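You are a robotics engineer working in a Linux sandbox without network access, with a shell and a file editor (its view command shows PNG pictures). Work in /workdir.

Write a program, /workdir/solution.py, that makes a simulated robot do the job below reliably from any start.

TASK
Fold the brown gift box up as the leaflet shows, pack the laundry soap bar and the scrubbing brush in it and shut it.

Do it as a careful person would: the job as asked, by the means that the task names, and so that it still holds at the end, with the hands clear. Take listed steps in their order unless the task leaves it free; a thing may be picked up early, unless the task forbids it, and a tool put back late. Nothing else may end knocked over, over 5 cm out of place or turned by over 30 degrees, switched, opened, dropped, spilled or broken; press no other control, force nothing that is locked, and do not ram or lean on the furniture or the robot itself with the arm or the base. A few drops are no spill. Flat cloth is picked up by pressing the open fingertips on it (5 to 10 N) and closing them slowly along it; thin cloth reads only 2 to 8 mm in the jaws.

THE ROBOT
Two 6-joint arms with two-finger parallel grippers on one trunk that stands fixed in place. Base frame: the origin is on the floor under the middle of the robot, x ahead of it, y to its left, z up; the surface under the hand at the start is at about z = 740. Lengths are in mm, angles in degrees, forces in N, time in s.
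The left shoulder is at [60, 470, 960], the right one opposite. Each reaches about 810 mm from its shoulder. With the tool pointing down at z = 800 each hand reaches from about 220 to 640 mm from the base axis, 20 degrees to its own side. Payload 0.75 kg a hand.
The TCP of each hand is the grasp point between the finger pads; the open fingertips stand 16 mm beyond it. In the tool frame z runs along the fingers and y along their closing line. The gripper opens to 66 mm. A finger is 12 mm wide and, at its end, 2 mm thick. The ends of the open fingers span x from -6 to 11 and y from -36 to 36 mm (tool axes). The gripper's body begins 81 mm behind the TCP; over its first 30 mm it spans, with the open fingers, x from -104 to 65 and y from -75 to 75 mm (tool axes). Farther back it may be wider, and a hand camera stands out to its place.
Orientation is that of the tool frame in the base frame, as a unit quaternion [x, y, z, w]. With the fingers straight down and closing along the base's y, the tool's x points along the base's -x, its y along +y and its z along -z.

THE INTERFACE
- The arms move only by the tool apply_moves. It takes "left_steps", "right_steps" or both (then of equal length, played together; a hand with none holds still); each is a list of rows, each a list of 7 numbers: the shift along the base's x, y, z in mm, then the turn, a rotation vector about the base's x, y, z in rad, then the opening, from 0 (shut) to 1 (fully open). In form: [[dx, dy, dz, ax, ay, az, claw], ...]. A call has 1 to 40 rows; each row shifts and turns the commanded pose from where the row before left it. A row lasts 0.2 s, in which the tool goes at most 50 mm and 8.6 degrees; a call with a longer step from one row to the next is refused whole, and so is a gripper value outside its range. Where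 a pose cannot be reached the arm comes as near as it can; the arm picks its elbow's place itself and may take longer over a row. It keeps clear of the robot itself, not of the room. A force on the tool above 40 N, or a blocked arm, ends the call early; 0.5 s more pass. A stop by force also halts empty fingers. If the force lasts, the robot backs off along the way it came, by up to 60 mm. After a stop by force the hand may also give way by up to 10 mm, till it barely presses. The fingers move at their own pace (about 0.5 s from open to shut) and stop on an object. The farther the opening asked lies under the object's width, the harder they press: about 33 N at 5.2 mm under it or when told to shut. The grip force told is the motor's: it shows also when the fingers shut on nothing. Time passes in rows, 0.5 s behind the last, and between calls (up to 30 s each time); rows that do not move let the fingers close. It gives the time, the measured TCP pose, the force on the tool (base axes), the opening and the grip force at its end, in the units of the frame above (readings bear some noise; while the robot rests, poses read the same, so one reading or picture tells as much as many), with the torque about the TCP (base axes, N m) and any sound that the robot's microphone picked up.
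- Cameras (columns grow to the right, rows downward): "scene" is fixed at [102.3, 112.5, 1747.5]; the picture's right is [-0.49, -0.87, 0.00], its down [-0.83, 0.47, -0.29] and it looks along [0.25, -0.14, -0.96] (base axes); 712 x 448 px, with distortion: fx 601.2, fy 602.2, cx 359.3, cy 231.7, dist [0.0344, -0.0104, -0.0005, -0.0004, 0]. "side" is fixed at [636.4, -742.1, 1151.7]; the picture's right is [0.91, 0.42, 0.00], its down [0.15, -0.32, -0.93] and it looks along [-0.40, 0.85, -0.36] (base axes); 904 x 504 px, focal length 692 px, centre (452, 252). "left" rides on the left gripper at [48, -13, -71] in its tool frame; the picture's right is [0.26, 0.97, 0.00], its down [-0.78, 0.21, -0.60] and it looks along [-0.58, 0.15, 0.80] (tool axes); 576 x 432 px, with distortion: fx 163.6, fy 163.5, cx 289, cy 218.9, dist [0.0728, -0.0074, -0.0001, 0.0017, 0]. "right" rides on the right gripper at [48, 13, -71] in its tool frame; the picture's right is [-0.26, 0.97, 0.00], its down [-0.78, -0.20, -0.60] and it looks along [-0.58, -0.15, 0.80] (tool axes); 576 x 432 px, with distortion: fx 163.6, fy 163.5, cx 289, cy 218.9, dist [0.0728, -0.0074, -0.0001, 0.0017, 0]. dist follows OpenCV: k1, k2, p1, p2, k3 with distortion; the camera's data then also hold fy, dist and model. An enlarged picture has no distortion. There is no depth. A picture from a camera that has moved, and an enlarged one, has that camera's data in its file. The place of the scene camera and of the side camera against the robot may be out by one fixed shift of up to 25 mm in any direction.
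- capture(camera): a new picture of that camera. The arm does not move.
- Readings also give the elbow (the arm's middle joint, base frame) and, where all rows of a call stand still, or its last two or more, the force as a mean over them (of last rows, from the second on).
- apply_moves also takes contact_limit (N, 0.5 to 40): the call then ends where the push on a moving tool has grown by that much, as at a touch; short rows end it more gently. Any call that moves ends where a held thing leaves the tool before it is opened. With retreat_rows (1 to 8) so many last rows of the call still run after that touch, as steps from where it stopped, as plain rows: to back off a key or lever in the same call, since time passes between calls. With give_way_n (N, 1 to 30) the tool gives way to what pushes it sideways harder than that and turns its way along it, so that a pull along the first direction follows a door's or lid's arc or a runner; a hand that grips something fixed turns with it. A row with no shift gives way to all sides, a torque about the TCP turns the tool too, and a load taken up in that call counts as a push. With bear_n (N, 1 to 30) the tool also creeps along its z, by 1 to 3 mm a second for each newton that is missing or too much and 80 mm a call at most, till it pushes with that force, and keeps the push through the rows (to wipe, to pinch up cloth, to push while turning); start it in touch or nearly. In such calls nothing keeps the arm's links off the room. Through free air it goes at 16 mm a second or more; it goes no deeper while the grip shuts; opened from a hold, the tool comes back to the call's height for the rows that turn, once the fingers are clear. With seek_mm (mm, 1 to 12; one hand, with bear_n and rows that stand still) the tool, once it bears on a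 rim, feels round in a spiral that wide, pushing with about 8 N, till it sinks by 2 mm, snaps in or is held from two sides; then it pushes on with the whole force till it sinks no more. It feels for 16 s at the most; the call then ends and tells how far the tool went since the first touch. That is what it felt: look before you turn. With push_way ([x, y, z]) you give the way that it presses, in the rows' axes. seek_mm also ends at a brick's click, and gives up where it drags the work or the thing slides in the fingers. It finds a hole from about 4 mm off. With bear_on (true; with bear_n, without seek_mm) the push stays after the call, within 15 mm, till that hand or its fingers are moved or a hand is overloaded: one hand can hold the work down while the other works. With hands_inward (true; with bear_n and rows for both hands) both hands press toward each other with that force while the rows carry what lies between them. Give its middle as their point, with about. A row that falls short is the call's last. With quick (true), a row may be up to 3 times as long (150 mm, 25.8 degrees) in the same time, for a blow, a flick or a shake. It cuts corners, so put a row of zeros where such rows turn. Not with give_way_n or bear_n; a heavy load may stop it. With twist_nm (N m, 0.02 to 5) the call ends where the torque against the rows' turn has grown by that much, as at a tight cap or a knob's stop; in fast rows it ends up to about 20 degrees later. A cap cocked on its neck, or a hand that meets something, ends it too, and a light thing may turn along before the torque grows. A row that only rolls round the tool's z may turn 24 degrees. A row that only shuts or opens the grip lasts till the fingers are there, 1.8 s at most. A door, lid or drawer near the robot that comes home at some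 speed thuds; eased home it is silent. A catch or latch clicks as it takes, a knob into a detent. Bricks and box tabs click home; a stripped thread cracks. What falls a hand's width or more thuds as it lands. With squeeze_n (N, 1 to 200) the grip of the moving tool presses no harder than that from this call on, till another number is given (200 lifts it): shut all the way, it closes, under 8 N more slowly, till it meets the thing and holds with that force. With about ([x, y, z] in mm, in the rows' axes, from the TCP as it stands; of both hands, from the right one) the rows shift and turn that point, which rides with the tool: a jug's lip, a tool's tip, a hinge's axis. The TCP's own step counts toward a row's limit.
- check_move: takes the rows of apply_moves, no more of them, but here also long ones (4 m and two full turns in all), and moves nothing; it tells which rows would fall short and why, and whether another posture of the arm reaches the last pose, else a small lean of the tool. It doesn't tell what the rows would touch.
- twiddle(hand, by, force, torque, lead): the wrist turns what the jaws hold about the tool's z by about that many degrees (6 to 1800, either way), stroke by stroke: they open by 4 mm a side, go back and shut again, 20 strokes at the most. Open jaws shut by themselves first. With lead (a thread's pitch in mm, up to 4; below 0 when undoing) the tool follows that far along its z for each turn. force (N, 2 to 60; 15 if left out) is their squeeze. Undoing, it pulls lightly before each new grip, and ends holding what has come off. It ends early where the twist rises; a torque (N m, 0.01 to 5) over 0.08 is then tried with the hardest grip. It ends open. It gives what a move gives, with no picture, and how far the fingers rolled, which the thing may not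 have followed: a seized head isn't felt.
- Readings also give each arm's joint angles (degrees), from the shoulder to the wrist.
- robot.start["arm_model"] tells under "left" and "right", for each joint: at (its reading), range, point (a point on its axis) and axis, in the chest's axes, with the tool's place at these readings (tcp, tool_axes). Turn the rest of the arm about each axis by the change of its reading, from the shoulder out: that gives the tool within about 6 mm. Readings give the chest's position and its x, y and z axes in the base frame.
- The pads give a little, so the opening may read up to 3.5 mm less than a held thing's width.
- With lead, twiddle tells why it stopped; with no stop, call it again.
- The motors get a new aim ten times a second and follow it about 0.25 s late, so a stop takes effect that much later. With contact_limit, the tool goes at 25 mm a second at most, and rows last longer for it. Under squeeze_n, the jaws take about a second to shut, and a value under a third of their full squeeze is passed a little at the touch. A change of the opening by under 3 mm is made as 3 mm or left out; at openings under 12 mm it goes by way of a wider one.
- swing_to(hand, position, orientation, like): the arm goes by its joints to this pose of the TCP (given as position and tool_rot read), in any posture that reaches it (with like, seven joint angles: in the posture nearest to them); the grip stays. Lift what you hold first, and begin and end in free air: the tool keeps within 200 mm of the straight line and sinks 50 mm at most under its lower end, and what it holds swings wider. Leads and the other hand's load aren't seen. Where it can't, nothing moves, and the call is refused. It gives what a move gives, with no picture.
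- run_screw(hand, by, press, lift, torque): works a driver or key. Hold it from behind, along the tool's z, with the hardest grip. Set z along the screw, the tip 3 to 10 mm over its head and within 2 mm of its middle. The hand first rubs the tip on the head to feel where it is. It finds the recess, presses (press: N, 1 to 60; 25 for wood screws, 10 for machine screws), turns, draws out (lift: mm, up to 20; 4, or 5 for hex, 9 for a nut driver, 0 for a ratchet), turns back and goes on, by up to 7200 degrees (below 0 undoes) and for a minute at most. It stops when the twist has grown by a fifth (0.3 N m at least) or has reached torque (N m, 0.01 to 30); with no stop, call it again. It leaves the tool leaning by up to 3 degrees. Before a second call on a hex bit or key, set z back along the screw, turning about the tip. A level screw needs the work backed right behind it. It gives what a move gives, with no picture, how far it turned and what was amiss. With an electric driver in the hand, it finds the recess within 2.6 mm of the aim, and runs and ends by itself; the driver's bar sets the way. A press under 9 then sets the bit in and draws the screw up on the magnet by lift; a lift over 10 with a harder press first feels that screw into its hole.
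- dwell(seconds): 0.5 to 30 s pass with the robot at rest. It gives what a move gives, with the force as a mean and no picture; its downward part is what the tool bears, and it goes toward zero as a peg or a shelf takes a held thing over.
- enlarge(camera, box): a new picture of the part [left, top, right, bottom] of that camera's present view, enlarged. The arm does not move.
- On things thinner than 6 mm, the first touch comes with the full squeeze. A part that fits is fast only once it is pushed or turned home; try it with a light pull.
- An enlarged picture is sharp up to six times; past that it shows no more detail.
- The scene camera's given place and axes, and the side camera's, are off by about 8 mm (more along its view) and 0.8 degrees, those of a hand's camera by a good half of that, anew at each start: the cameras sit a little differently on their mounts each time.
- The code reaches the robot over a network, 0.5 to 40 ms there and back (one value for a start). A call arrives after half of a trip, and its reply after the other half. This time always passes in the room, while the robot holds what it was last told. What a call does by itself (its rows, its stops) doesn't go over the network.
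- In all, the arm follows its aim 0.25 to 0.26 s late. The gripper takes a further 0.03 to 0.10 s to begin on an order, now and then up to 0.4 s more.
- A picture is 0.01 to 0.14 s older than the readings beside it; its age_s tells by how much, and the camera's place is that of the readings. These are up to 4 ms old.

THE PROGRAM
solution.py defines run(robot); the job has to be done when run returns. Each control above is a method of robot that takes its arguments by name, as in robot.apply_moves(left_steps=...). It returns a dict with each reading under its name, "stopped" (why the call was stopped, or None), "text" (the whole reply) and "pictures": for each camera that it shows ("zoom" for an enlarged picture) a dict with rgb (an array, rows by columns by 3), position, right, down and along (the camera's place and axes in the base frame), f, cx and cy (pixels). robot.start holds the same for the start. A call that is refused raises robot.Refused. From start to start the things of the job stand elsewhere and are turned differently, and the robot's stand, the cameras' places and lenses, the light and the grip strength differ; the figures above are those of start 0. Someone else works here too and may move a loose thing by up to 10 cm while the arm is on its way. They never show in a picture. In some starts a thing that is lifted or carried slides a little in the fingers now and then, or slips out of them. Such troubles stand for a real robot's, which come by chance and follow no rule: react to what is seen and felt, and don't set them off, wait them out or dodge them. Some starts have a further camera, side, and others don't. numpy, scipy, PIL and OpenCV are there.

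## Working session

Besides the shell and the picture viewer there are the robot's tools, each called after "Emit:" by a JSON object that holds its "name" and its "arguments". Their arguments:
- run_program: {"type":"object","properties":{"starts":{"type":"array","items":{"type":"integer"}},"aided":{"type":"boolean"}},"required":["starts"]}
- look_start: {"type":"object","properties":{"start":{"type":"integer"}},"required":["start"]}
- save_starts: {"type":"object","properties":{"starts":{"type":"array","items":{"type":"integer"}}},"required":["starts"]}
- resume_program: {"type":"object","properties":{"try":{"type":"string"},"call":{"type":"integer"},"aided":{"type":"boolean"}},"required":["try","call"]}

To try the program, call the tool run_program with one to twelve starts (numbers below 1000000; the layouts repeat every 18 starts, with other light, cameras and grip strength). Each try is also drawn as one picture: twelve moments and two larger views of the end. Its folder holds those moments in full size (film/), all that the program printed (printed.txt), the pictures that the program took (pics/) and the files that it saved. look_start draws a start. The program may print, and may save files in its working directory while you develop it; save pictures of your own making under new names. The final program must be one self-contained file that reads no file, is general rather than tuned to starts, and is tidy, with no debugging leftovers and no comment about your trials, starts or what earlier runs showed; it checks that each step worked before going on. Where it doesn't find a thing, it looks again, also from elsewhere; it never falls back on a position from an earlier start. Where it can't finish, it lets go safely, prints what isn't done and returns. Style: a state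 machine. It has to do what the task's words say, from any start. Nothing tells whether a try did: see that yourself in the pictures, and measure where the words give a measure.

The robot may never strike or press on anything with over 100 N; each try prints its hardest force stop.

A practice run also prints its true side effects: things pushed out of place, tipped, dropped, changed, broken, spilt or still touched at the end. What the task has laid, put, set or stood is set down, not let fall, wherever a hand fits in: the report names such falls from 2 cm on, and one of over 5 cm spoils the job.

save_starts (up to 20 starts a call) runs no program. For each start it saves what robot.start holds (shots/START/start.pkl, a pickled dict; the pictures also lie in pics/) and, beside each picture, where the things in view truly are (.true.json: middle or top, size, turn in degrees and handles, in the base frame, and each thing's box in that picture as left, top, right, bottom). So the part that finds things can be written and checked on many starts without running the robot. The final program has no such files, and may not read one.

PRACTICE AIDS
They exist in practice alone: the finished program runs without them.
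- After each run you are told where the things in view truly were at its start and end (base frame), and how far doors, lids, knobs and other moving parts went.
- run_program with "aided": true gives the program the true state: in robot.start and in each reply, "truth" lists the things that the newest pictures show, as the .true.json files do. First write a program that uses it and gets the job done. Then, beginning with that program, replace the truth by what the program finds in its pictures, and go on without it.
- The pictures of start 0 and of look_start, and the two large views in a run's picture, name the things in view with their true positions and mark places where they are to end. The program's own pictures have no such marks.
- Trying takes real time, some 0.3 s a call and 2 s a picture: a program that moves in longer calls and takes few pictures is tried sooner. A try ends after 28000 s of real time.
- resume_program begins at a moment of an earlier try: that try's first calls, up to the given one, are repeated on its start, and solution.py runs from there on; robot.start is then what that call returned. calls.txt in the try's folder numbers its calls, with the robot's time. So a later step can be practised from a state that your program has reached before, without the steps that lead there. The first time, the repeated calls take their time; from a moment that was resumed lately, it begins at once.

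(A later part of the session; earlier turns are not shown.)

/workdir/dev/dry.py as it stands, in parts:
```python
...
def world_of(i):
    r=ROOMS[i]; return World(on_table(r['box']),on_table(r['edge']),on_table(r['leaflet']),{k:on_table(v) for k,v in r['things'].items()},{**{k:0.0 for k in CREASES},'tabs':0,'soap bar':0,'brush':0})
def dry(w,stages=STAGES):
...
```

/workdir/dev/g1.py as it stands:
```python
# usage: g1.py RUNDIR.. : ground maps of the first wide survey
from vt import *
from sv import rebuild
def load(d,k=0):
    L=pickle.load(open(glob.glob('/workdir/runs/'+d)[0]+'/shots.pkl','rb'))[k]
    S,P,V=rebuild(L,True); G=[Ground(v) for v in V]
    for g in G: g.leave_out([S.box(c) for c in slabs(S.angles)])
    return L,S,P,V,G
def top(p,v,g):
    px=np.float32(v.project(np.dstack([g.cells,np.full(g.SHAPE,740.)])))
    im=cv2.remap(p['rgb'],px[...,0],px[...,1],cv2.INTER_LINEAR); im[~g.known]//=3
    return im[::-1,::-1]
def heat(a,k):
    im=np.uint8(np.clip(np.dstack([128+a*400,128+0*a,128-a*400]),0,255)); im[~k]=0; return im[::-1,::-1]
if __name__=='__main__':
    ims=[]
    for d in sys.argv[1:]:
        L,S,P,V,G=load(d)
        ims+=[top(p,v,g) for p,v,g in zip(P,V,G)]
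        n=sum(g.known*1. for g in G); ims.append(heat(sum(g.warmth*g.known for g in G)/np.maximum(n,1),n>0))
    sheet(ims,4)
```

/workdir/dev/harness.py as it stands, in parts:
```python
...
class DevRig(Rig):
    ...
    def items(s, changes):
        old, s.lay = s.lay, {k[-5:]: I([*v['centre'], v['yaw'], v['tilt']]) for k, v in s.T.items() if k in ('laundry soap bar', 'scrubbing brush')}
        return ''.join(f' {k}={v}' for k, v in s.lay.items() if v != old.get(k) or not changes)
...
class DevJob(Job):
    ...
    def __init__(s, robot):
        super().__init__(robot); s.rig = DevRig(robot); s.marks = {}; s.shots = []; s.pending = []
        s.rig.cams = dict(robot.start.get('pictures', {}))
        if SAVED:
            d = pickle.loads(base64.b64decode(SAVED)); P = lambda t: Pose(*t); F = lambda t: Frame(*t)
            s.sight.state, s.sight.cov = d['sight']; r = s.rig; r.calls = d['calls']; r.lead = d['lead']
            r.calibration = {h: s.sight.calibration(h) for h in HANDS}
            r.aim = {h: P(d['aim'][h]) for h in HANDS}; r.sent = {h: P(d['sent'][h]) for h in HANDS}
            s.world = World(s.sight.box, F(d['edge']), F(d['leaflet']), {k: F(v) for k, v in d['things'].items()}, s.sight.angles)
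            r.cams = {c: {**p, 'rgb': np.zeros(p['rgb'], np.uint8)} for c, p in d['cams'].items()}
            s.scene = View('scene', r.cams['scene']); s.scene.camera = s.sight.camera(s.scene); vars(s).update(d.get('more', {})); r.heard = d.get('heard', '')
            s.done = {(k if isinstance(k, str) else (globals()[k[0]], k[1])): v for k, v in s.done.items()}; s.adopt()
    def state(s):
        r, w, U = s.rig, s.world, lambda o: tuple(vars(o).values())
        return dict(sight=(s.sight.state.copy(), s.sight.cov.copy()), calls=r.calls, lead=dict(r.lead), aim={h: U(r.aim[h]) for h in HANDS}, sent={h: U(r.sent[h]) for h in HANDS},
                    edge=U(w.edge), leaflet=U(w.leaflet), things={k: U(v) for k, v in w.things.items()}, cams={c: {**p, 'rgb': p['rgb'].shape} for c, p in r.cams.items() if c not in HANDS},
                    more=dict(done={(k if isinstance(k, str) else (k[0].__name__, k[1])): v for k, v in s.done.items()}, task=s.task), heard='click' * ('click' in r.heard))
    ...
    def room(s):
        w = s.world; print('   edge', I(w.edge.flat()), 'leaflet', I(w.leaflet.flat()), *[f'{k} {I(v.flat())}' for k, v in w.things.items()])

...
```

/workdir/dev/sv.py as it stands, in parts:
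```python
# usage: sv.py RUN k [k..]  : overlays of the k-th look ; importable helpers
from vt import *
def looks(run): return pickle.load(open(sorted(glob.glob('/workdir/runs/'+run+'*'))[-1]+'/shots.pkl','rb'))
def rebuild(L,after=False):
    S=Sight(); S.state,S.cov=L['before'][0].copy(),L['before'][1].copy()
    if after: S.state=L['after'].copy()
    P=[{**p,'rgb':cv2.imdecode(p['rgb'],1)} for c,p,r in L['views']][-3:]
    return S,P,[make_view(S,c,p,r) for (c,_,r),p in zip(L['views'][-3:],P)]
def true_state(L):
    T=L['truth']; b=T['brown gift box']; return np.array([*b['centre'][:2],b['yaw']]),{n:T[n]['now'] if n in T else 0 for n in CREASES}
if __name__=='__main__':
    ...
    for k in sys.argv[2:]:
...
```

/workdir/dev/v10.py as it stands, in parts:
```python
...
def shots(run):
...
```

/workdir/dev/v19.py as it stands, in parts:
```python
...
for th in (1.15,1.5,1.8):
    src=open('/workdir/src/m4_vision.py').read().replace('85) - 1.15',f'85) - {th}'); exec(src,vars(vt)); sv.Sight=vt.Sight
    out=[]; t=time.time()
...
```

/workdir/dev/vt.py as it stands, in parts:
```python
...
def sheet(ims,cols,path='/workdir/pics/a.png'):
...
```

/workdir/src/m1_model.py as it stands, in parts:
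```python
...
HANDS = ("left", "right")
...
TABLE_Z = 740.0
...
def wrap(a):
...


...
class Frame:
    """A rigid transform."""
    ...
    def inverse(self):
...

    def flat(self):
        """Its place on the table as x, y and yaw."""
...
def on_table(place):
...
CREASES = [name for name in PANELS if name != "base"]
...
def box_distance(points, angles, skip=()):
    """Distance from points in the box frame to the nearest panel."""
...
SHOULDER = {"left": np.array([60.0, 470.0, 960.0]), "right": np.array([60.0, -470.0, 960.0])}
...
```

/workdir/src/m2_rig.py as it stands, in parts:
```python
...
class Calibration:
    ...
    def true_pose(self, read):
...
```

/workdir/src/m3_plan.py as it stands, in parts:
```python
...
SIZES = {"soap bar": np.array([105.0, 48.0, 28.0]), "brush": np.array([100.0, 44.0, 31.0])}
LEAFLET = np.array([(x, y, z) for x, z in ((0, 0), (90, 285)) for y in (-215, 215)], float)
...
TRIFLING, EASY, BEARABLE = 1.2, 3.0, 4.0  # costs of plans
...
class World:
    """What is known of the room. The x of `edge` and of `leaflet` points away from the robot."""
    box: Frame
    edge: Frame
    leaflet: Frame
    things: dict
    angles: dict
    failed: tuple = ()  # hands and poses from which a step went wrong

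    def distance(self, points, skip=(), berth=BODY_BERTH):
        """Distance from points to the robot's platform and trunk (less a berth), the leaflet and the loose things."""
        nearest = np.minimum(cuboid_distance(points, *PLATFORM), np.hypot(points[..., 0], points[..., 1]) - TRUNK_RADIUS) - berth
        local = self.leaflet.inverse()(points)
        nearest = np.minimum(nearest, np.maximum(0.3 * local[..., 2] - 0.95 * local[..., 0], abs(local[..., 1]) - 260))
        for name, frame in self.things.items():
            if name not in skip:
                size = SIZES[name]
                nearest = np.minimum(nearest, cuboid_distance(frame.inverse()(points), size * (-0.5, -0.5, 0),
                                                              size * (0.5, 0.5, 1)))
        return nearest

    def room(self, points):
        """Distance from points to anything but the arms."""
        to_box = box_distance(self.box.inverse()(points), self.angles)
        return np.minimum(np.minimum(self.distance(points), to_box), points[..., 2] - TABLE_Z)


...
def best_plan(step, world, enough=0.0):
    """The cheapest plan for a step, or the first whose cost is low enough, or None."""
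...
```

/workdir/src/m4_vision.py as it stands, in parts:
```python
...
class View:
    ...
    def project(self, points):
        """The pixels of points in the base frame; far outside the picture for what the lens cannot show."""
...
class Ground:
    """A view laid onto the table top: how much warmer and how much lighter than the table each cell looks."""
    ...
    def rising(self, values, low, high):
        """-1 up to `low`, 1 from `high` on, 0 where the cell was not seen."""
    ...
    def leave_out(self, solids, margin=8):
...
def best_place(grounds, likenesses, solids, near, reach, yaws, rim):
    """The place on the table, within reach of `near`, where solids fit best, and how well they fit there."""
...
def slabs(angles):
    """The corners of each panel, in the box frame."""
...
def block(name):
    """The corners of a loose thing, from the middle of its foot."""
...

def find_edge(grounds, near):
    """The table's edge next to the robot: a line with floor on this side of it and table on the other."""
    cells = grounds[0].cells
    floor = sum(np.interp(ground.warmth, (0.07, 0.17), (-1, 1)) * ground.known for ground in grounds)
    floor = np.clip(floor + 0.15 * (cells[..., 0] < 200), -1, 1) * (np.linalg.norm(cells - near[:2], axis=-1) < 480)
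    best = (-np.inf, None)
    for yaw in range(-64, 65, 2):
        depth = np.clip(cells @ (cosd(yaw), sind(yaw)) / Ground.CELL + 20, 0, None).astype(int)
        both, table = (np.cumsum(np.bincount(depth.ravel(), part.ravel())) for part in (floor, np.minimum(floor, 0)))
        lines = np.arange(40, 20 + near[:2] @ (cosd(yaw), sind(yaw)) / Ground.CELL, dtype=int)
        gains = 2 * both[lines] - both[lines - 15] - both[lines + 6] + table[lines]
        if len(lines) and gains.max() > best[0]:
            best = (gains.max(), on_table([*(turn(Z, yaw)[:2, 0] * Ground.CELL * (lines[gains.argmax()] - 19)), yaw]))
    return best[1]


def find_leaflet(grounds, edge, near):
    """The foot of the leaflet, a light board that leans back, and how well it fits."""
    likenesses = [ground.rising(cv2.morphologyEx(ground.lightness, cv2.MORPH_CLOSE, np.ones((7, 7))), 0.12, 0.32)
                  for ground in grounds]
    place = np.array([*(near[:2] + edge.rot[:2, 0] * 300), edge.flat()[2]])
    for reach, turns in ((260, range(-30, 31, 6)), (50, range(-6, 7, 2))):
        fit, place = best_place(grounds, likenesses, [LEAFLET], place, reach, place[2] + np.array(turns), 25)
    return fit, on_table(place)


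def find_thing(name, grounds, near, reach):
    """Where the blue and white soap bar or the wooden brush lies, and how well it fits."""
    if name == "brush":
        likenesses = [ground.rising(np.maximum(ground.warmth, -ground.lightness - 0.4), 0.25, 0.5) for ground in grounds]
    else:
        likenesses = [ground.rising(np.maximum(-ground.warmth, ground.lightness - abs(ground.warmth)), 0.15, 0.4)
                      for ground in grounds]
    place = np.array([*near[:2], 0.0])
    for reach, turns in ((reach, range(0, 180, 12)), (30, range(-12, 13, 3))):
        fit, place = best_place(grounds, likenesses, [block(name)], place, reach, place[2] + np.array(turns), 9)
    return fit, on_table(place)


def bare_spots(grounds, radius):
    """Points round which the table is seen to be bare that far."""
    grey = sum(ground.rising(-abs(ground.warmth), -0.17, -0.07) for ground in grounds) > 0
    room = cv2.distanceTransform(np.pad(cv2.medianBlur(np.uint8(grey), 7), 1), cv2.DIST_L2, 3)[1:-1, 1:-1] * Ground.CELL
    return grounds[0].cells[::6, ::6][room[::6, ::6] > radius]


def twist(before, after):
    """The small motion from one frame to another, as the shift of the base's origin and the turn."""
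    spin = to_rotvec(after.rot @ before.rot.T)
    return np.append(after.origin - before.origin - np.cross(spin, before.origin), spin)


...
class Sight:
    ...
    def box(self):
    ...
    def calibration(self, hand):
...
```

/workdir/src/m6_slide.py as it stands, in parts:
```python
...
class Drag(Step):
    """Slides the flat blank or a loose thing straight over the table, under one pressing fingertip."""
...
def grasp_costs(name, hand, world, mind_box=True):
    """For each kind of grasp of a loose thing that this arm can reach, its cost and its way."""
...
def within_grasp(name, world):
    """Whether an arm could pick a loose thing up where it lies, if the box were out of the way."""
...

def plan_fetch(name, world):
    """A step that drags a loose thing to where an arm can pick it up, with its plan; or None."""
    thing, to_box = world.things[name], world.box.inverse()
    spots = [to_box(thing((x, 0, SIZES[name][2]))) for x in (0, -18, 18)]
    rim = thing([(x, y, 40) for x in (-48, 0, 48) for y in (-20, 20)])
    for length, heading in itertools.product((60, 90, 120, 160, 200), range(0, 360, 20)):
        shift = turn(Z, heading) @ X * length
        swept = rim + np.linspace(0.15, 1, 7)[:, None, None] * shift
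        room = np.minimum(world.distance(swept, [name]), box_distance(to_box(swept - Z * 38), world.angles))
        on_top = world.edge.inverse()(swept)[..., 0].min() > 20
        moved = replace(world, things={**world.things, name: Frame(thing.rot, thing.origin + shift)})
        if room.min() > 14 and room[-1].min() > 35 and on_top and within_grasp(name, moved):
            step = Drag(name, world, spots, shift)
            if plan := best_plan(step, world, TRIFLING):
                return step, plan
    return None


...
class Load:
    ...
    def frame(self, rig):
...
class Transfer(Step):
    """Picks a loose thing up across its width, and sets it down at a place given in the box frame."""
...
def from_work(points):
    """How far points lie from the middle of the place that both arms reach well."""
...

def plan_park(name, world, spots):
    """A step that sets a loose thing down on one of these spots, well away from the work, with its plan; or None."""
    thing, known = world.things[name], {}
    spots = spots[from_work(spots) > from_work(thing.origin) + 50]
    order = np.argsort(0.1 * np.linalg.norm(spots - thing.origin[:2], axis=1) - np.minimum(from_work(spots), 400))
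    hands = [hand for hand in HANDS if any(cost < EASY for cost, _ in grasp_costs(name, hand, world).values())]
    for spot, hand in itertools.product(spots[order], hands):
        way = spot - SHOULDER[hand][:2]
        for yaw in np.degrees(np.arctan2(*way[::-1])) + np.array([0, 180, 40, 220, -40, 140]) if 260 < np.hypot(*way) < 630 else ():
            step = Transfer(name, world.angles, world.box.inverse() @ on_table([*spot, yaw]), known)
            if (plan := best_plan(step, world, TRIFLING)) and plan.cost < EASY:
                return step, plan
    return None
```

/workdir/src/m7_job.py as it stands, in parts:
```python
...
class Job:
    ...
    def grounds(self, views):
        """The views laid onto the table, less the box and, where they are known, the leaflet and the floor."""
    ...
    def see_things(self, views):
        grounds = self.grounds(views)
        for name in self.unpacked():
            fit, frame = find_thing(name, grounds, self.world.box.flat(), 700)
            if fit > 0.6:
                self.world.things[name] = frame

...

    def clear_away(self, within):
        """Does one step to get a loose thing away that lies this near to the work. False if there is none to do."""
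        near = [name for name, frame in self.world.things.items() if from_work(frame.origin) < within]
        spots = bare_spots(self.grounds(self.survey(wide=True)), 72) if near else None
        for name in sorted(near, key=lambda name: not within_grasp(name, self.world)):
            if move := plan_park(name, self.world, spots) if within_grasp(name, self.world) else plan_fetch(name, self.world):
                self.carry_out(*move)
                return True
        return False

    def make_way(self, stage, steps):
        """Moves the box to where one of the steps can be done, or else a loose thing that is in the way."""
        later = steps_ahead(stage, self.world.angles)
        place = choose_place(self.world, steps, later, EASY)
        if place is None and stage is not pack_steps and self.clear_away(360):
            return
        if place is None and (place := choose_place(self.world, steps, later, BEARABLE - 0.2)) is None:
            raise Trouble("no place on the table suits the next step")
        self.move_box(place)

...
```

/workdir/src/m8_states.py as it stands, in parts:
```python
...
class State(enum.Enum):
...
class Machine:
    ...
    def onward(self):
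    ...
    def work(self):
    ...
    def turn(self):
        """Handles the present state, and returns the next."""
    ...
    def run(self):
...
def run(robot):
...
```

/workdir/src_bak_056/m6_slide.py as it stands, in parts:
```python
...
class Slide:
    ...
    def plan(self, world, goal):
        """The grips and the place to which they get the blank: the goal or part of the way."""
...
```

View /workdir/pics/a.png

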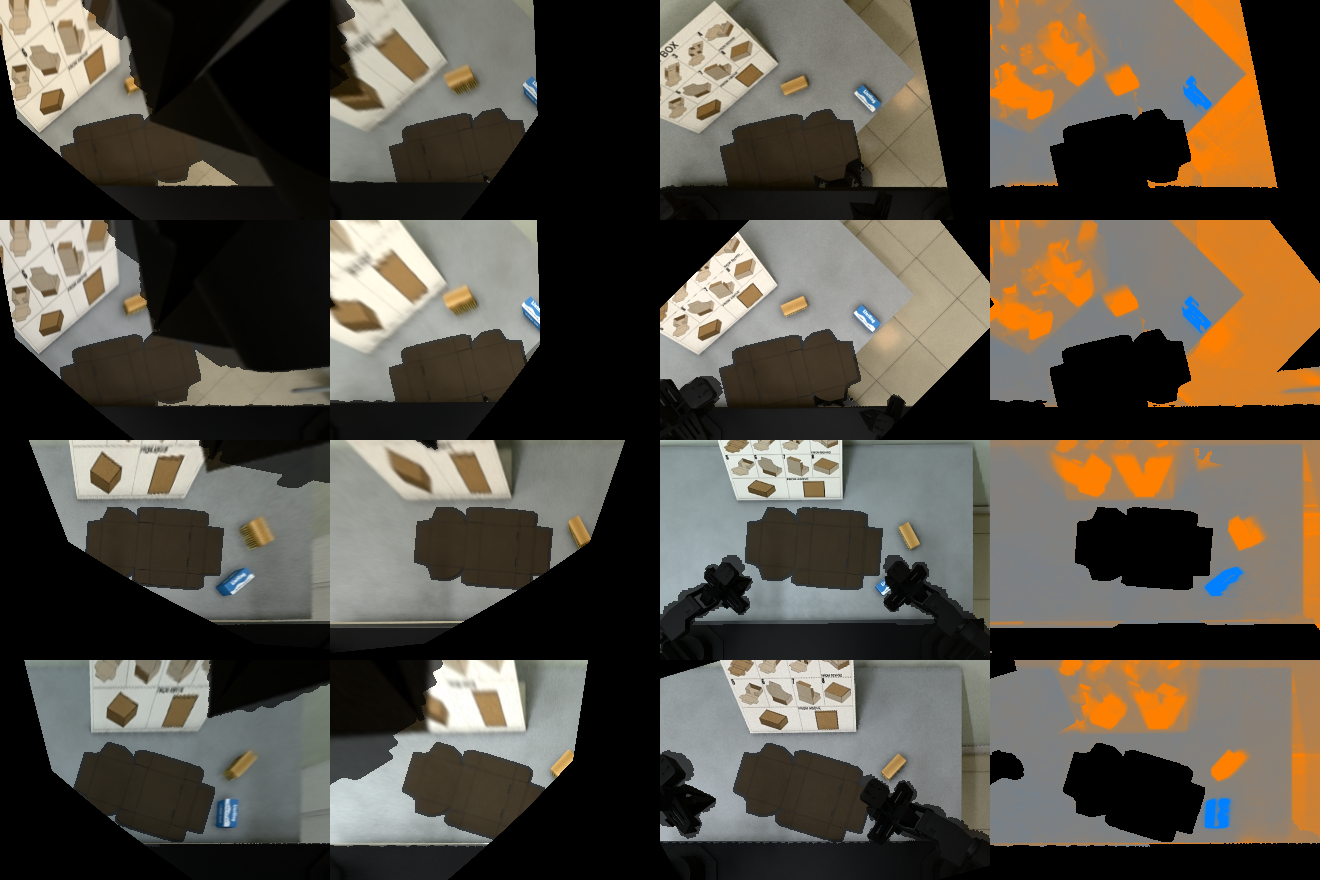

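```bash
cd /workdir && python3 - <<'EOF'
s=open('src/m4_vision.py').read()
a,b=s.index('def find_edge'),s.index('def find_leaflet')
s=s[:a]+'''def find_edge(grounds, near):
    """The table's edge next to the robot, as the side of the rectangle that holds most grey and least floor."""
    cells = grounds[0].cells.reshape(-1, 2) - near[:2]
    grey = np.clip(sum(ground.rising(-ground.warmth, -0.17, -0.07) for ground in grounds), -1, 1).ravel() - 0.03
    best = (-np.inf, None)
    for yaw in np.arange(-64, 65, 1.5):
        rot = turn(Z, yaw)[:2, :2]
        sums = np.histogram2d(*(cells @ rot).T, (np.arange(-400, 241, 4), np.arange(-900, 901, 20)), weights=grey)[0]
        beyond = np.cumsum(sums[::-1], 0)[:59:-1]
        gains = np.cumsum(beyond[:, 45:], 1).max(1) + np.cumsum(beyond[:, 44::-1], 1).max(1)
        if gains.max() > best[0]:
            best = (gains.max(), on_table([*(near[:2] + rot[:, 0] * (4 * gains.argmax() - 400)), yaw]))
    return best[1]


'''+s[b:]
s=s.replace('''        likenesses = [ground.rising(np.maximum(-ground.warmth, ground.lightness - abs(ground.warmth)), 0.15, 0.4)
                      for ground in grounds]''','''        likenesses = [ground.rising(np.minimum(np.maximum(-ground.warmth, ground.lightness - abs(ground.warmth)),
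                                               cv2.dilate(-ground.warmth * ground.known, np.ones((11, 11)))), 0.15, 0.4)
                      for ground in grounds]''')
open('src/m4_vision.py','w').write(s)
EOF
cat > dev/g2.py <<'EOF'
from g1 import *
I=lambda v:','.join(f'{x:.0f}' for x in v)
for d in sorted(glob.glob('/workdir/runs/067_*')):
    L,S,P,V,G=load(d.split('/')[-1]); near=S.box.flat(); t=time.time()
    e=find_edge(G,near); t=time.time()-t; lf=find_leaflet(G,e,near)
    for g in G:
        g.leave_out([lf[1](LEAFLET)],16); g.known&=(g.cells-e.origin[:2])@e.rot[:2,0]>0
    out=f"{d[-7:]} edge {e.origin[:2]@e.rot[:2,0]:.0f} {e.flat()[2]:.0f} ({t:.1f}s) leaf {lf[0]:.1f} {I(lf[1].flat())}"
    off=near[:2]-L['truth']['brown gift box']['centre'][:2]
    for n,k in (('soap bar','laundry soap bar'),('brush','scrubbing brush')):
        fit,f=find_thing(n,G,near,700); T=L['truth'][k]; p=f.flat()
        out+=f" | {n[:4]} {fit:.1f} {I([*(p[:2]-T['centre'][:2]-off),wrap(2*(p[2]-T['yaw']))/2])}"
    print(out)
EOF
cd dev && timeout 400 python3 g2.py
```

```text
_start1 edge -338 -64 (0.2s) leaf 0.2 636,-12,-56 | soap 0.5 -13,-5,22 | brus 0.8 -18,479,7
start13 edge 22 64 (0.2s) leaf 0.9 524,356,40 | soap 0.9 1,0,-3 | brus 1.1 6,3,1
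start14 edge 48 64 (0.2s) leaf 0.8 400,488,46 | soap 1.0 2,-0,-1 | brus 1.3 -1,-5,-3
start17 edge 176 46 (0.2s) leaf 0.8 428,516,48 | soap 1.3 1,1,-2 | brus 1.0 5,3,-4
_start2 edge 174 47 (0.2s) leaf 0.8 520,432,47 | soap 1.8 3,-1,1 | brus 1.1 -1,-5,5
start22 edge 327 0 (0.2s) leaf 0.9 748,212,-6 | soap 1.4 2,1,1 | brus 1.8 2,-4,-2
start25 edge 285 0 (0.2s) leaf 0.6 788,132,-4 | soap 0.9 -2,-0,-4 | brus 1.6 0,-4,10
start31 edge 22 64 (0.2s) leaf 0.8 516,360,40 | soap 0.9 5,2,3 | brus 1.2 6,5,1
_start5 edge 162 2 (0.2s) leaf 1.1 688,140,0 | soap 0.9 1,0,-4 | brus 1.4 3,-6,-1
_start6 edge -81 -28 (0.2s) leaf 0.9 632,84,0 | soap 0.6 342,134,-87 | brus 1.4 4,-6,1
_start8 edge 184 0 (0.2s) leaf 0.7 660,-36,-2 | soap 1.0 -1,-2,-3 | brus 1.5 1,-4,-3
_start9 edge 195 44 (0.2s) leaf 1.1 608,280,32 | soap 1.9 2,-2,0 | brus 1.1 1,4,4
```

```bash
cd /workdir && python3 - <<'EOF'
s=open('src/m4_vision.py').read()
a,b=s.index('def find_edge'),s.index('def find_leaflet')
s=s[:a]+'''def find_edge(grounds):
    """The table's edge next to the robot: the line beyond which there is most grey and least floor."""
    grey = np.clip(sum(ground.rising(-ground.warmth, -0.17, -0.07) for ground in grounds), -1, 1) - 0.03
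    near = np.linalg.norm(grounds[0].cells, axis=-1) < 610
    depths, best = np.arange(60, 700, 4), (-np.inf, None)
    for yaw in np.arange(-60, 61, 1.5):
        way = turn(Z, yaw)[:2, 0]
        gains = np.cumsum(np.histogram(grounds[0].cells[near] @ way, depths, weights=grey[near])[0][::-1])[::-1]
        if gains.max() > best[0]:
            best = (gains.max(), on_table([*(way * depths[gains.argmax()]), yaw]))
    return best[1]


'''+s[b:]
open('src/m4_vision.py','w').write(s)
s=open('src/m7_job.py').read(); s=s.replace("find_edge(grounds, near)","find_edge(grounds)"); open('src/m7_job.py','w').write(s)
EOF
sed -i 's/find_edge(G,near)/find_edge(G)/' dev/g2.py; cd dev && timeout 400 python3 g2.py
```

```text
_start1 edge 172 46 (0.1s) leaf 0.9 508,416,38 | soap 1.6 3,-1,1 | brus 1.2 2,-1,1
start13 edge 180 45 (0.1s) leaf 0.9 524,352,41 | soap 0.9 5,0,-3 | brus 1.1 6,-1,7
start14 edge 176 45 (0.1s) leaf 0.8 404,488,45 | soap 1.0 2,-0,-1 | brus 1.3 -1,-5,-3
start17 edge 180 45 (0.1s) leaf 0.8 428,516,47 | soap 1.3 1,1,-2 | brus 1.0 5,3,-4
_start2 edge 184 45 (0.1s) leaf 0.8 524,432,47 | soap 1.8 3,-1,1 | brus 1.1 -1,-5,5
start22 edge 328 0 (0.1s) leaf 1.0 748,212,-6 | soap 1.4 2,1,1 | brus 1.8 2,-4,-2
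start25 edge 288 0 (0.1s) leaf 0.6 788,132,-4 | soap 0.9 -2,-0,-4 | brus 1.6 0,-4,10
start31 edge 168 46 (0.1s) leaf 0.9 520,360,38 | soap 0.9 5,2,3 | brus 1.2 6,5,1
_start5 edge 168 2 (0.1s) leaf 1.1 688,144,-0 | soap 0.9 1,0,-4 | brus 1.4 3,-6,-1
_start6 edge 180 2 (0.1s) leaf 0.9 632,88,-0 | soap 0.6 342,138,-87 | brus 1.4 4,-6,1
_start8 edge 184 0 (0.1s) leaf 0.7 660,-36,-2 | soap 1.0 -1,-2,-3 | brus 1.5 1,-4,-3
_start9 edge 184 45 (0.1s) leaf 1.0 604,276,31 | soap 1.9 2,-2,0 | brus 1.1 1,4,4
```

```bash
cd /workdir/dev && cat > g3.py <<'EOF'
from g1 import *
L,S,P,V,G=load('067_start6'); near=S.box.flat(); e=find_edge(G); lf=find_leaflet(G,e,near)
ims=[]
for g,p,v in zip(G,P,V):
    g.leave_out([lf[1](LEAFLET)],16); g.known&=(g.cells-e.origin[:2])@e.rot[:2,0]>0
    print([ (round(float(f),2),fr.flat()) for f,fr in (find_thing('soap bar',[g],np.array(q),30) for q in ((292,-232.),(634,-94.)))])
    ims.append(heat(g.warmth,g.known))
ims+= [cv2.resize(p['rgb'],(330,220)) for p in P]
sheet(ims,3)
EOF
timeout 200 python3 g3.py
```

```text
[(0.65, array([ 300., -228.,   -3.])), (0.19, array([640., -88.,  90.]))]
[(0.04, array([ 344., -216.,   12.])), (0.22, array([640., -88.,  90.]))]
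[(0.08, array([ 260., -236.,   42.])), (0.25, array([640., -92.,  90.]))]
```

View /workdir/pics/a.png

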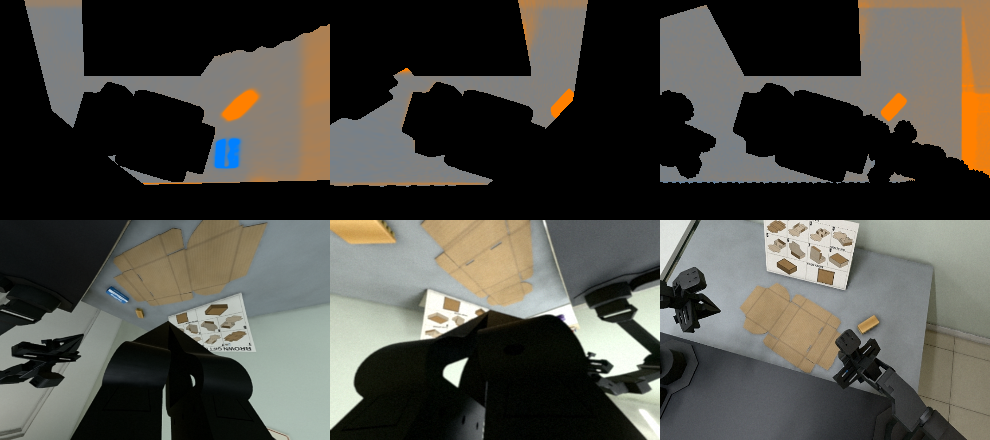

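```bash
cd /workdir && python3 - <<'EOF'
s=open('src/m4_vision.py').read()
old=s[s.index("    place = np.array([*near[:2], 0.0])\n"):s.index("def bare_spots")]
new='''    seen_only = [np.where(ground.known, likeness, np.float32(-1)) for ground, likeness in zip(grounds, likenesses)]
    fit, place = best_place(grounds, seen_only, [block(name)], near, reach, range(0, 180, 12), 9)
    place = best_place(grounds, likenesses, [block(name)], place, 30, place[2] + np.arange(-12, 13, 3), 9)[1]
    return fit, on_table(place)


'''
open('src/m4_vision.py','w').write(s.replace(old,new))
s=open('src/m7_job.py').read(); s=s.replace("if fit > 0.6:","if fit > 0.42:"); open('src/m7_job.py','w').write(s)
EOF
cd dev && timeout 400 python3 g2.py | cut -c1-8,48-; cat > g4.py <<'EOF'
from g1 import *
I=lambda v:','.join(f'{x:.0f}' for x in v); ims=[]
for d in sys.argv[1:]:
  for d in sorted(glob.glob('/workdir/runs/'+d+'*')):
    for L in pickle.load(open(d+'/shots.pkl','rb')):
        if L['tag']!='spot': continue
        S,P,V=rebuild(L,True); p,v=P[-1],V[-1]; g=Ground(v); g.leave_out([S.box(c) for c in slabs(S.angles)])
        tip=S.calibration(v.source).true_pose(v.reading).tip()
        n,k=min((('soap bar','laundry soap bar'),('brush','scrubbing brush')),key=lambda x:np.linalg.norm(L['truth'][x[1]]['centre'][:2]-tip[:2]) if x[1] in L['truth'] else 1e9)
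        T=L['truth'][k]; off=S.box.flat()[:2]-L['truth']['brown gift box']['centre'][:2]; tr=on_table([*(T['centre'][:2]+off),T['yaw']])
        fit,f=find_thing(n,[g],tr.flat(),130); e=(tr.inverse()@f).flat(); print(d[-11:],n,f'{fit:.2f}',I([*e[:2],wrap(2*e[2])/2]),'off',I(off))
        im=p['rgb'].copy()
        for fr,c in ((tr,(0,255,0)),(f,(255,0,0))):
            q=v.project(fr(block(n)))
            for a,b in ((1,3),(3,7),(7,5),(5,1),(0,1),(2,3),(4,5),(6,7)): cv2.line(im,tuple(np.int32(q[a]*16)),tuple(np.int32(q[b]*16)),c,1,cv2.LINE_AA,4)
        c=np.clip(np.int32(v.project(tr.origin)),80,(496,352)); ims.append(cv2.resize(im[c[1]-80:c[1]+80,c[0]-80:c[0]+80],None,fx=2.1,fy=2.1,interpolation=cv2.INTER_CUBIC))
sheet(ims[:12],4)
EOF
timeout 200 python3 g4.py 057 058 060
```

```text
_start1 | soap 1.6 3,-1,1 | brus 1.1 2,-1,1
start13 | soap 0.5 5,0,-3 | brus 1.2 6,-1,7
start14 | soap 0.6 2,-0,-1 | brus 1.1 -1,-5,-3
start17 | soap 1.1 1,1,-2 | brus 0.6 5,3,-4
_start2 | soap 1.2 3,-1,1 | brus 1.2 -1,-5,5
start22  soap 0.9 2,1,1 | brus 1.4 2,-4,-2
start25  soap 0.8 -2,-0,-4 | brus 1.4 0,-4,10
start31 | soap 0.6 5,2,3 | brus 1.3 6,5,1
_start5  soap 0.7 1,0,-4 | brus 1.0 3,-6,-1
_start6 soap 0.4 2,2,0 | brus 1.2 4,-6,1
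_start8  soap 0.9 -1,-2,-3 | brus 1.4 1,-4,-3
_start9 | soap 1.4 2,-2,0 | brus 1.1 1,4,4
057_start15 brush 0.64 -2,2,1 off -1,-4
057_start15 soap bar 0.61 -3,3,0 off -1,-4
058_start15 soap bar 0.62 -3,3,0 off -1,-4
060_start15 brush 0.63 -4,-2,-2 off -1,-5
060_start15 soap bar 0.51 -9,-0,3 off -1,-4
```

View /workdir/pics/a.png

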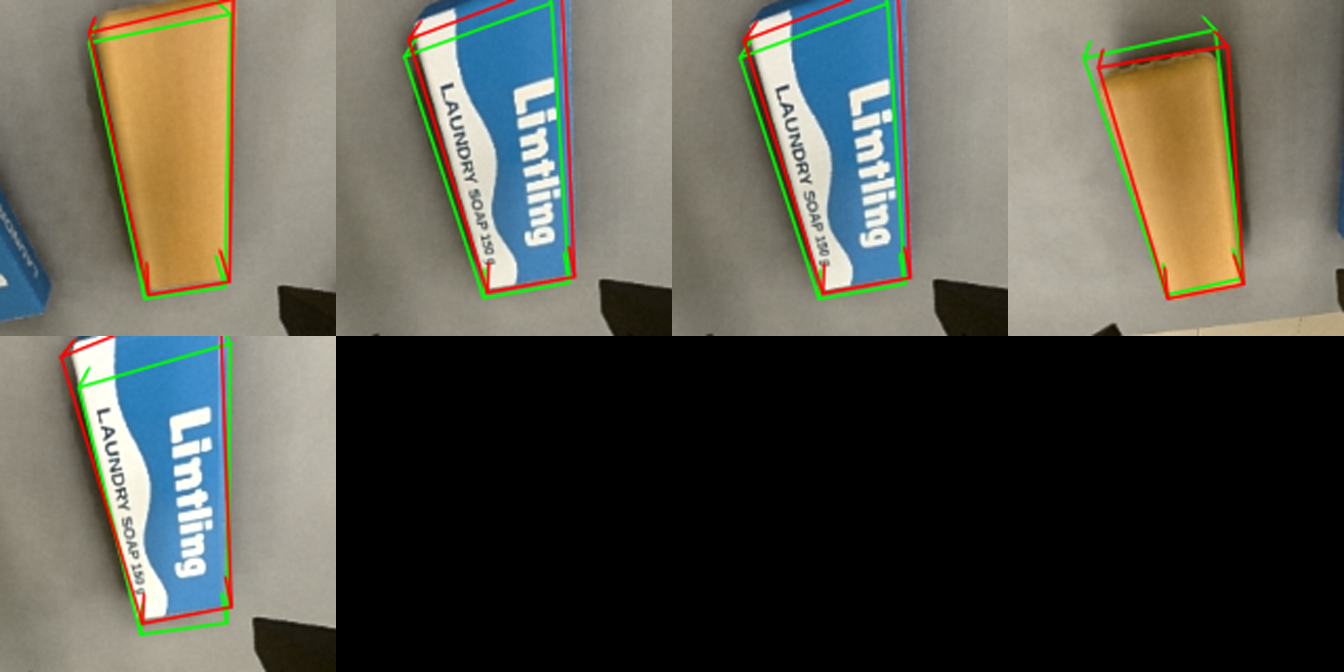

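```bash
cd /workdir && sed -i 's/if fit > 0.42:/if fit > 0.36:/' src/m7_job.py && cat > dev/dry3.py <<'EOF'
# usage: dry3.py starts.. : the state machine's plans, offline, on the rooms of run 067 (else rooms.pkl)
from g1 import *
import dry
I=dry.I
class Dry(Job):
    def __init__(s,i):
        s.done={'tabs':0,'soap bar':0,'brush':0}; s.out=[]; s.G=None; s.load=None
        if glob.glob(f'/workdir/runs/067_start{i}'):
            L,S,P,V,G=load(f'067_start{i}'); near=S.box.flat(); e=find_edge(G); lf=find_leaflet(G,e,near)[1]
            s.world=World(S.box,e,lf,{},{**dict.fromkeys(CREASES,0.),**s.done}); s.G=Job.grounds(s,V)
            s.world.things={n:find_thing(n,s.G,near,700)[1] for n in SIZES}
        else: s.world=dry.world_of(i)
    def survey(s,wide=False): return None
    def grounds(s,v):
        for g in s.G: g.leave_out([f(block(n)) for n,f in s.world.things.items()])
        return s.G
    def carry_out(s,step,plan):
        w=s.world; tag=f"{type(step).__name__[0]}{''.join(x[0] for x in step.name.split())}{plan.cost:.0f}"
        w.angles={**w.angles,**step.result}
        if isinstance(step,Pack): del w.things[step.name]
        elif isinstance(step,Transfer): w.things[step.name]=w.box@step.place; tag=f"Park-{step.name[:2]}({I(w.things[step.name].flat())}){plan.cost:.0f}"
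        elif isinstance(step,Carry): w.box=on_table(step.places[-1]); tag=f'[C {I(w.box.flat())} {plan.cost:.0f}]'
        elif isinstance(step,Drag) and step.name=='box': w.box=on_table(w.box.flat()+step.shift); tag=f'[D {I(w.box.flat())} {plan.cost:.0f}]'
        elif isinstance(step,Drag): w.things[step.name]=Frame(np.eye(3),step.shift)@w.things[step.name]; tag=f'Fetch-{step.name[:2]}({I(w.things[step.name].flat())}){plan.cost:.0f}'
        s.out.append(tag)
    def withdraw(s): pass
class M(Machine):
    MOST_TROUBLES=0
    def check(s): return s.onward()
    def note_trouble(s,e):
        super().note_trouble(e)
        if not isinstance(e,Trouble): raise e
if __name__=='__main__':
    for i in map(int,sys.argv[1:]):
        t=time.time(); j=Dry(i); m=M(j); m.state=m.task=State.CLEAR; m.run(); print(i,f'{time.time()-t:.0f}s',' '.join(j.out),flush=True)
EOF
cd dev; export OMP_NUM_THREADS=1; (timeout 560 python3 dry3.py 1 2 9 6 > /tmp/a.txt 2>&1 &) ; timeout 560 python3 dry3.py 13 14 17 > /tmp/b.txt 2>&1; sleep 5; cat /tmp/a.txt /tmp/b.txt | grep -v '^The box' | cut -c1-600
```

```text
Not done: raise the back wall; pack the soap bar and the brush; shut the lid; see that the lid stays shut. Last trouble: no place on the table suits the next step
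1 94s Fetch-br(621,-226,123)1 Nrs0 Frs1 [C 390,120,36 0] Nls0 Fls2 Tlfe2 Trbe3 [C 412,150,90 0] Trfe3 Srs1 Tlbe3 Sls0 [C 322,180,0 0] Niw1 Rfw1 [C 345,30,-18 1] Riw2 Nlf0 Nllw2 Nrlw2 [C 525,150,126 1] Fllw1 Frlw3 Flf3
Not done: raise the back wall; pack the soap bar and the brush; shut the lid; see that the lid stays shut. Last trouble: no place on the table suits the next step
2 125s Park-br(640,-252,21)1 Fetch-so(544,-76,165)1 Nls0 Nrs0 [D 320,100,59 0] Frs0 Fls2 Tlfe2 Trbe4 Trfe4 Srs0 [C 390,30,-36 1] Tlbe2 Sls2 [C 343,156,-4 2] [C 323,210,9 0] Niw1 Rfw2 [C 345,30,-18 1] Riw2 Nlf0 Nllw2 Nrlw2 [C 547,180,126 1] Fllw1 Flf2 Frlw3
Not done: raise the back wall; pack the soap bar and the brush; shut the lid; see that the lid stays shut. Last trouble: no place on the table suits the next step
13 85s Park-so(616,-252,21)0 Nls0 Fls2 [C 412,120,171 1] Nrs3 [C 368,60,-135 1] Frs1 Tlfe2 Trbe2 [C 368,90,153 1] Tlbe2 Sls2 Trfe3 [C 390,60,-144 1] Srs1 Niw1 Rfw1 Riw2 [C 468,-24,90 1] [C 502,-60,36 0] Nlf0 Nrlw1 Frlw1 Flf2 Nllw2 [C 570,-120,36 0] Fllw2
Not done: turn the ears in; roll the front wall over the ears and lock its tabs; fold the lid's wings and flap; raise the back wall; pack the soap bar and the brush; shut the lid; see that the lid stays shut. Last trouble: no place on the table suits the next step
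14 30s Fetch-so(566,-65,78)1 Park-so(616,-252,21)2 Fetch-br(520,-17,36)2 Nrs0 Frs1 [C 345,180,45 0] Nls1 Fls3 Tlfe4 Trbe4
17 129s Park-so(352,444,-5)2 Park-br(616,-252,21)2 Nls0 Nrs0 Frs2 Fls3 [C 435,0,0 0] Tlfe2 Tlbe2 Sls1 Trbe4 [C 413,-30,-27 0] Trfe2 Srs1 [C 457,-30,9 0] Niw1 Rfw1 Riw3 Nlf0 Nllw1 Nrlw2 Flf4 [C 322,30,-99 0] Frlw1 Fllw3 Rbw2 Psb0 Pb1 [C 368,90,-144 0] Sl1
```

```bash
cd /workdir/dev && cat > g5.py <<'EOF'
from dry3 import *
ims=[]
for i in (1,2,9,13,14,17):
    j=Dry(i); w=j.world; G=j.G
    grey=sum(g.rising(-abs(g.warmth),-0.17,-0.07) for g in G)>0
    im=np.full((*grey.shape,3),60,np.uint8); im[grey]=200
    im=cv2.resize(im[::-1,::-1],None,fx=1.4,fy=1.4,interpolation=cv2.INTER_NEAREST).copy()
    P=lambda p:(int((329-(p[1]+660)/4)*1.4),int((219-(p[0]-40)/4)*1.4))
    for p in bare_spots(G,72): cv2.circle(im,P(p),1,(0,160,0),-1)
    for h in HANDS: cv2.circle(im,P(SHOULDER[h]),int(640/4*1.4),(0,120,255),1)
    cv2.circle(im,P((440,20)),int(300/4*1.4),(255,0,0),1)
    for k,f in w.things.items(): cv2.polylines(im,[np.int32([P(p) for p in f(block(k)[[0,2,6,4]])])],True,(255,120,0),2)
    for c in slabs(w.angles): cv2.polylines(im,[np.int32([P(p) for p in w.box(c)])],True,(170,100,20),1)
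    cv2.line(im,*[P(p) for p in w.leaflet(LEAFLET[:2])],(255,255,0),2)
    cv2.putText(im,str(i),(8,25),0,.8,(255,255,255),2); ims.append(im)
sheet(ims,3)
EOF
timeout 200 python3 g5.py
```

```text
(no output)
```

View /workdir/pics/a.png

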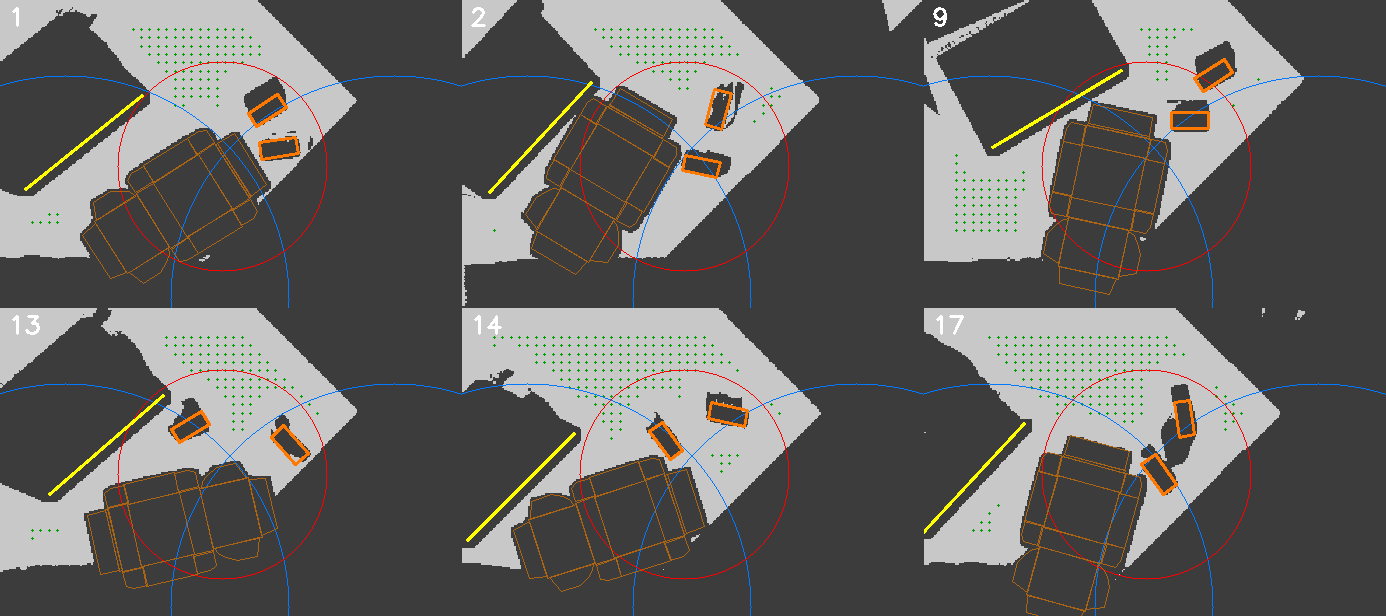

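```bash
cd /workdir && python3 - <<'EOF'
def sub(path, old, new):
    s = open(path).read(); assert old in s, (path, old); open(path, 'w').write(s.replace(old, new, 1))
s=open('src/m4_vision.py').read()
a,b=s.index('def bare_spots'),s.index('def twist')
s=s[:a]+s[b:]
a,b=s.index('def find_edge'),s.index('def find_leaflet')
s=s[:a]+'''def find_table(grounds):
    """The table's edge next to the robot, beyond which there is most grey and least floor, and its two ends."""
    grey = np.clip(sum(ground.rising(-ground.warmth, -0.17, -0.07) for ground in grounds), -1, 1) - 0.03
    cells = grounds[0].cells
    near, marks, best = np.linalg.norm(cells, axis=-1) < 610, np.arange(-1200, 1201, 4), (-np.inf, None)
    for yaw in np.arange(-60, 61, 1.5):
        way = turn(Z, yaw)[:2, 0]
        gains = np.cumsum(np.histogram(cells[near] @ way, marks, weights=grey[near])[0][::-1])[::-1]
        if gains.max() > best[0]:
            best = (gains.max(), on_table([*(way * marks[gains.argmax()]), yaw]))
    local = (cells - best[1].origin[:2]) @ best[1].rot[:2, :2]
    sums = np.cumsum(np.histogram(local[..., 1], marks, weights=grey * (abs(local[..., 0] - 90) < 78))[0])
    return best[1], (marks[sums.argmin() + 1], marks[sums.argmax() + 1])


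'''+s[b:]
open('src/m4_vision.py','w').write(s)
sub('src/m7_job.py', "world.edge = find_edge(grounds)", "world.edge, world.ends = find_table(grounds)")
sub('src/m3_plan.py', '''    failed: tuple = ()''', '''    ends: tuple = (-np.inf, np.inf)  # of the table, along the y of `edge`
    failed: tuple = ()''')
s=open('src/m6_slide.py').read()
s=s[:s.index('def plan_park')]+'''def plan_park(name, world):
    """A step that sets a loose thing down well away from the work, with its plan; or None."""
    thing, known = world.things[name], {}
    spots = np.array(list(itertools.product(range(240, 740, 16), range(-560, 561, 16), [TABLE_Z])))
    depth, along, _ = world.edge.inverse()(spots).T
    inboard = np.min([depth, along - world.ends[0], world.ends[1] - along], 0)
    spots = spots[(inboard > 46) & (from_work(spots) > from_work(thing.origin) + 40)]
    order = np.argsort(0.1 * np.linalg.norm(spots - thing.origin, axis=1) - np.minimum(from_work(spots), 400))
    hands = [hand for hand in HANDS if any(cost < EASY for cost, _ in grasp_costs(name, hand, world).values())]
    for spot, hand, aslant in itertools.product(spots[order], hands, (0, 180, 30, 210, -30, 150)):
        way = (spot - SHOULDER[hand])[:2]
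        place = on_table([*spot[:2], np.degrees(np.arctan2(*way[::-1])) + aslant])
        if 260 < np.hypot(*way) < 665 and room_beside(name, world, place(rim_of(name))) > 22:
            step = Transfer(name, world.angles, world.box.inverse() @ place, known)
            if (plan := best_plan(step, world, TRIFLING)) and plan.cost < EASY - 0.5:
                return step, plan
    return None
'''
s=s.replace('''def plan_fetch(name, world):''','''def rim_of(name):
    """Points round the foot of a loose thing."""
    return np.array(list(itertools.product(np.linspace(-0.5, 0.5, 5), (-0.5, 0.5), [0.05]))) * SIZES[name]


def room_beside(name, world, points):
    """How far points of a loose thing are from the box and all else on the table."""
    return min(world.distance(points, [name], berth=0).min(), box_distance(world.box.inverse()(points), world.angles).min())


def plan_fetch(name, world):''')
s=s.replace('''    rim = thing([(x, y, 40) for x in (-48, 0, 48) for y in (-20, 20)])
''','')
a,b=s.index("        swept = rim +"),s.index("            step = Drag(name, world, spots, shift)")
s=s[:a]+'''        swept = thing(rim_of(name)) + np.linspace(0.15, 1, 7)[:, None, None] * shift
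        roomy = room_beside(name, world, swept) > 10 and room_beside(name, world, swept[-1]) > 28
        moved = replace(world, things={**world.things, name: Frame(thing.rot, thing.origin + shift)})
        if roomy and world.edge.inverse()(swept)[..., 0].min() > 15 and within_grasp(name, moved):
'''+s[b:]
open('src/m6_slide.py','w').write(s)
s=open('src/m7_job.py').read()
a,b=s.index('    def clear_away'),s.index('    def make_way')
s=s[:a]+'''    def clear_away(self, within):
        """Takes away one of the loose things that lie this near to the work. False if there is none that can be."""
        near = [name for name, frame in self.world.things.items() if from_work(frame.origin) < within]
        for name in sorted(near, key=lambda name: not within_grasp(name, self.world)):
            if not within_grasp(name, self.world) and (move := plan_fetch(name, self.world)):
                self.carry_out(*move)
            if move := plan_park(name, self.world):
                self.carry_out(*move)
                return True
        return False

'''+s[b:]
open('src/m7_job.py','w').write(s)
sub('dev/dry3.py', "e=find_edge(G);", "e,ends=find_table(G);")
sub('dev/dry3.py', "**s.done}); s.G", "**s.done},ends); print('corner',I(e((0,ends[0],0))[:2]),ends); s.G")
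sub('dev/harness.py', "F(d['leaflet']), {k: F(v) for k, v in d['things'].items()}, s.sight.angles)", "F(d['leaflet']), {k: F(v) for k, v in d['things'].items()}, s.sight.angles, d.get('ends', (-600, 600)))")
sub('dev/harness.py', "edge=U(w.edge),", "edge=U(w.edge), ends=w.ends,")
sub('dev/harness.py', "print('   edge', I(w.edge.flat()),", "print('   edge', I(w.edge.flat()), I(w.ends),")
sub('dev/dry.py', "'soap bar':0,'brush':0})", "'soap bar':0,'brush':0},(-530,530))")
EOF
cd dev; export OMP_NUM_THREADS=1; (timeout 570 python3 dry3.py 1 2 9 6 > /tmp/a.txt 2>&1 &) ; timeout 560 python3 dry3.py 13 14 17 8 > /tmp/b.txt 2>&1; sleep 5; cat /tmp/a.txt /tmp/b.txt | grep -v '^The box' | sed 's/^Not done: \([^;]*\);.*Last/ND \1/' | cut -c1-600
```

```text
grep: (standard input): binary file matches
```

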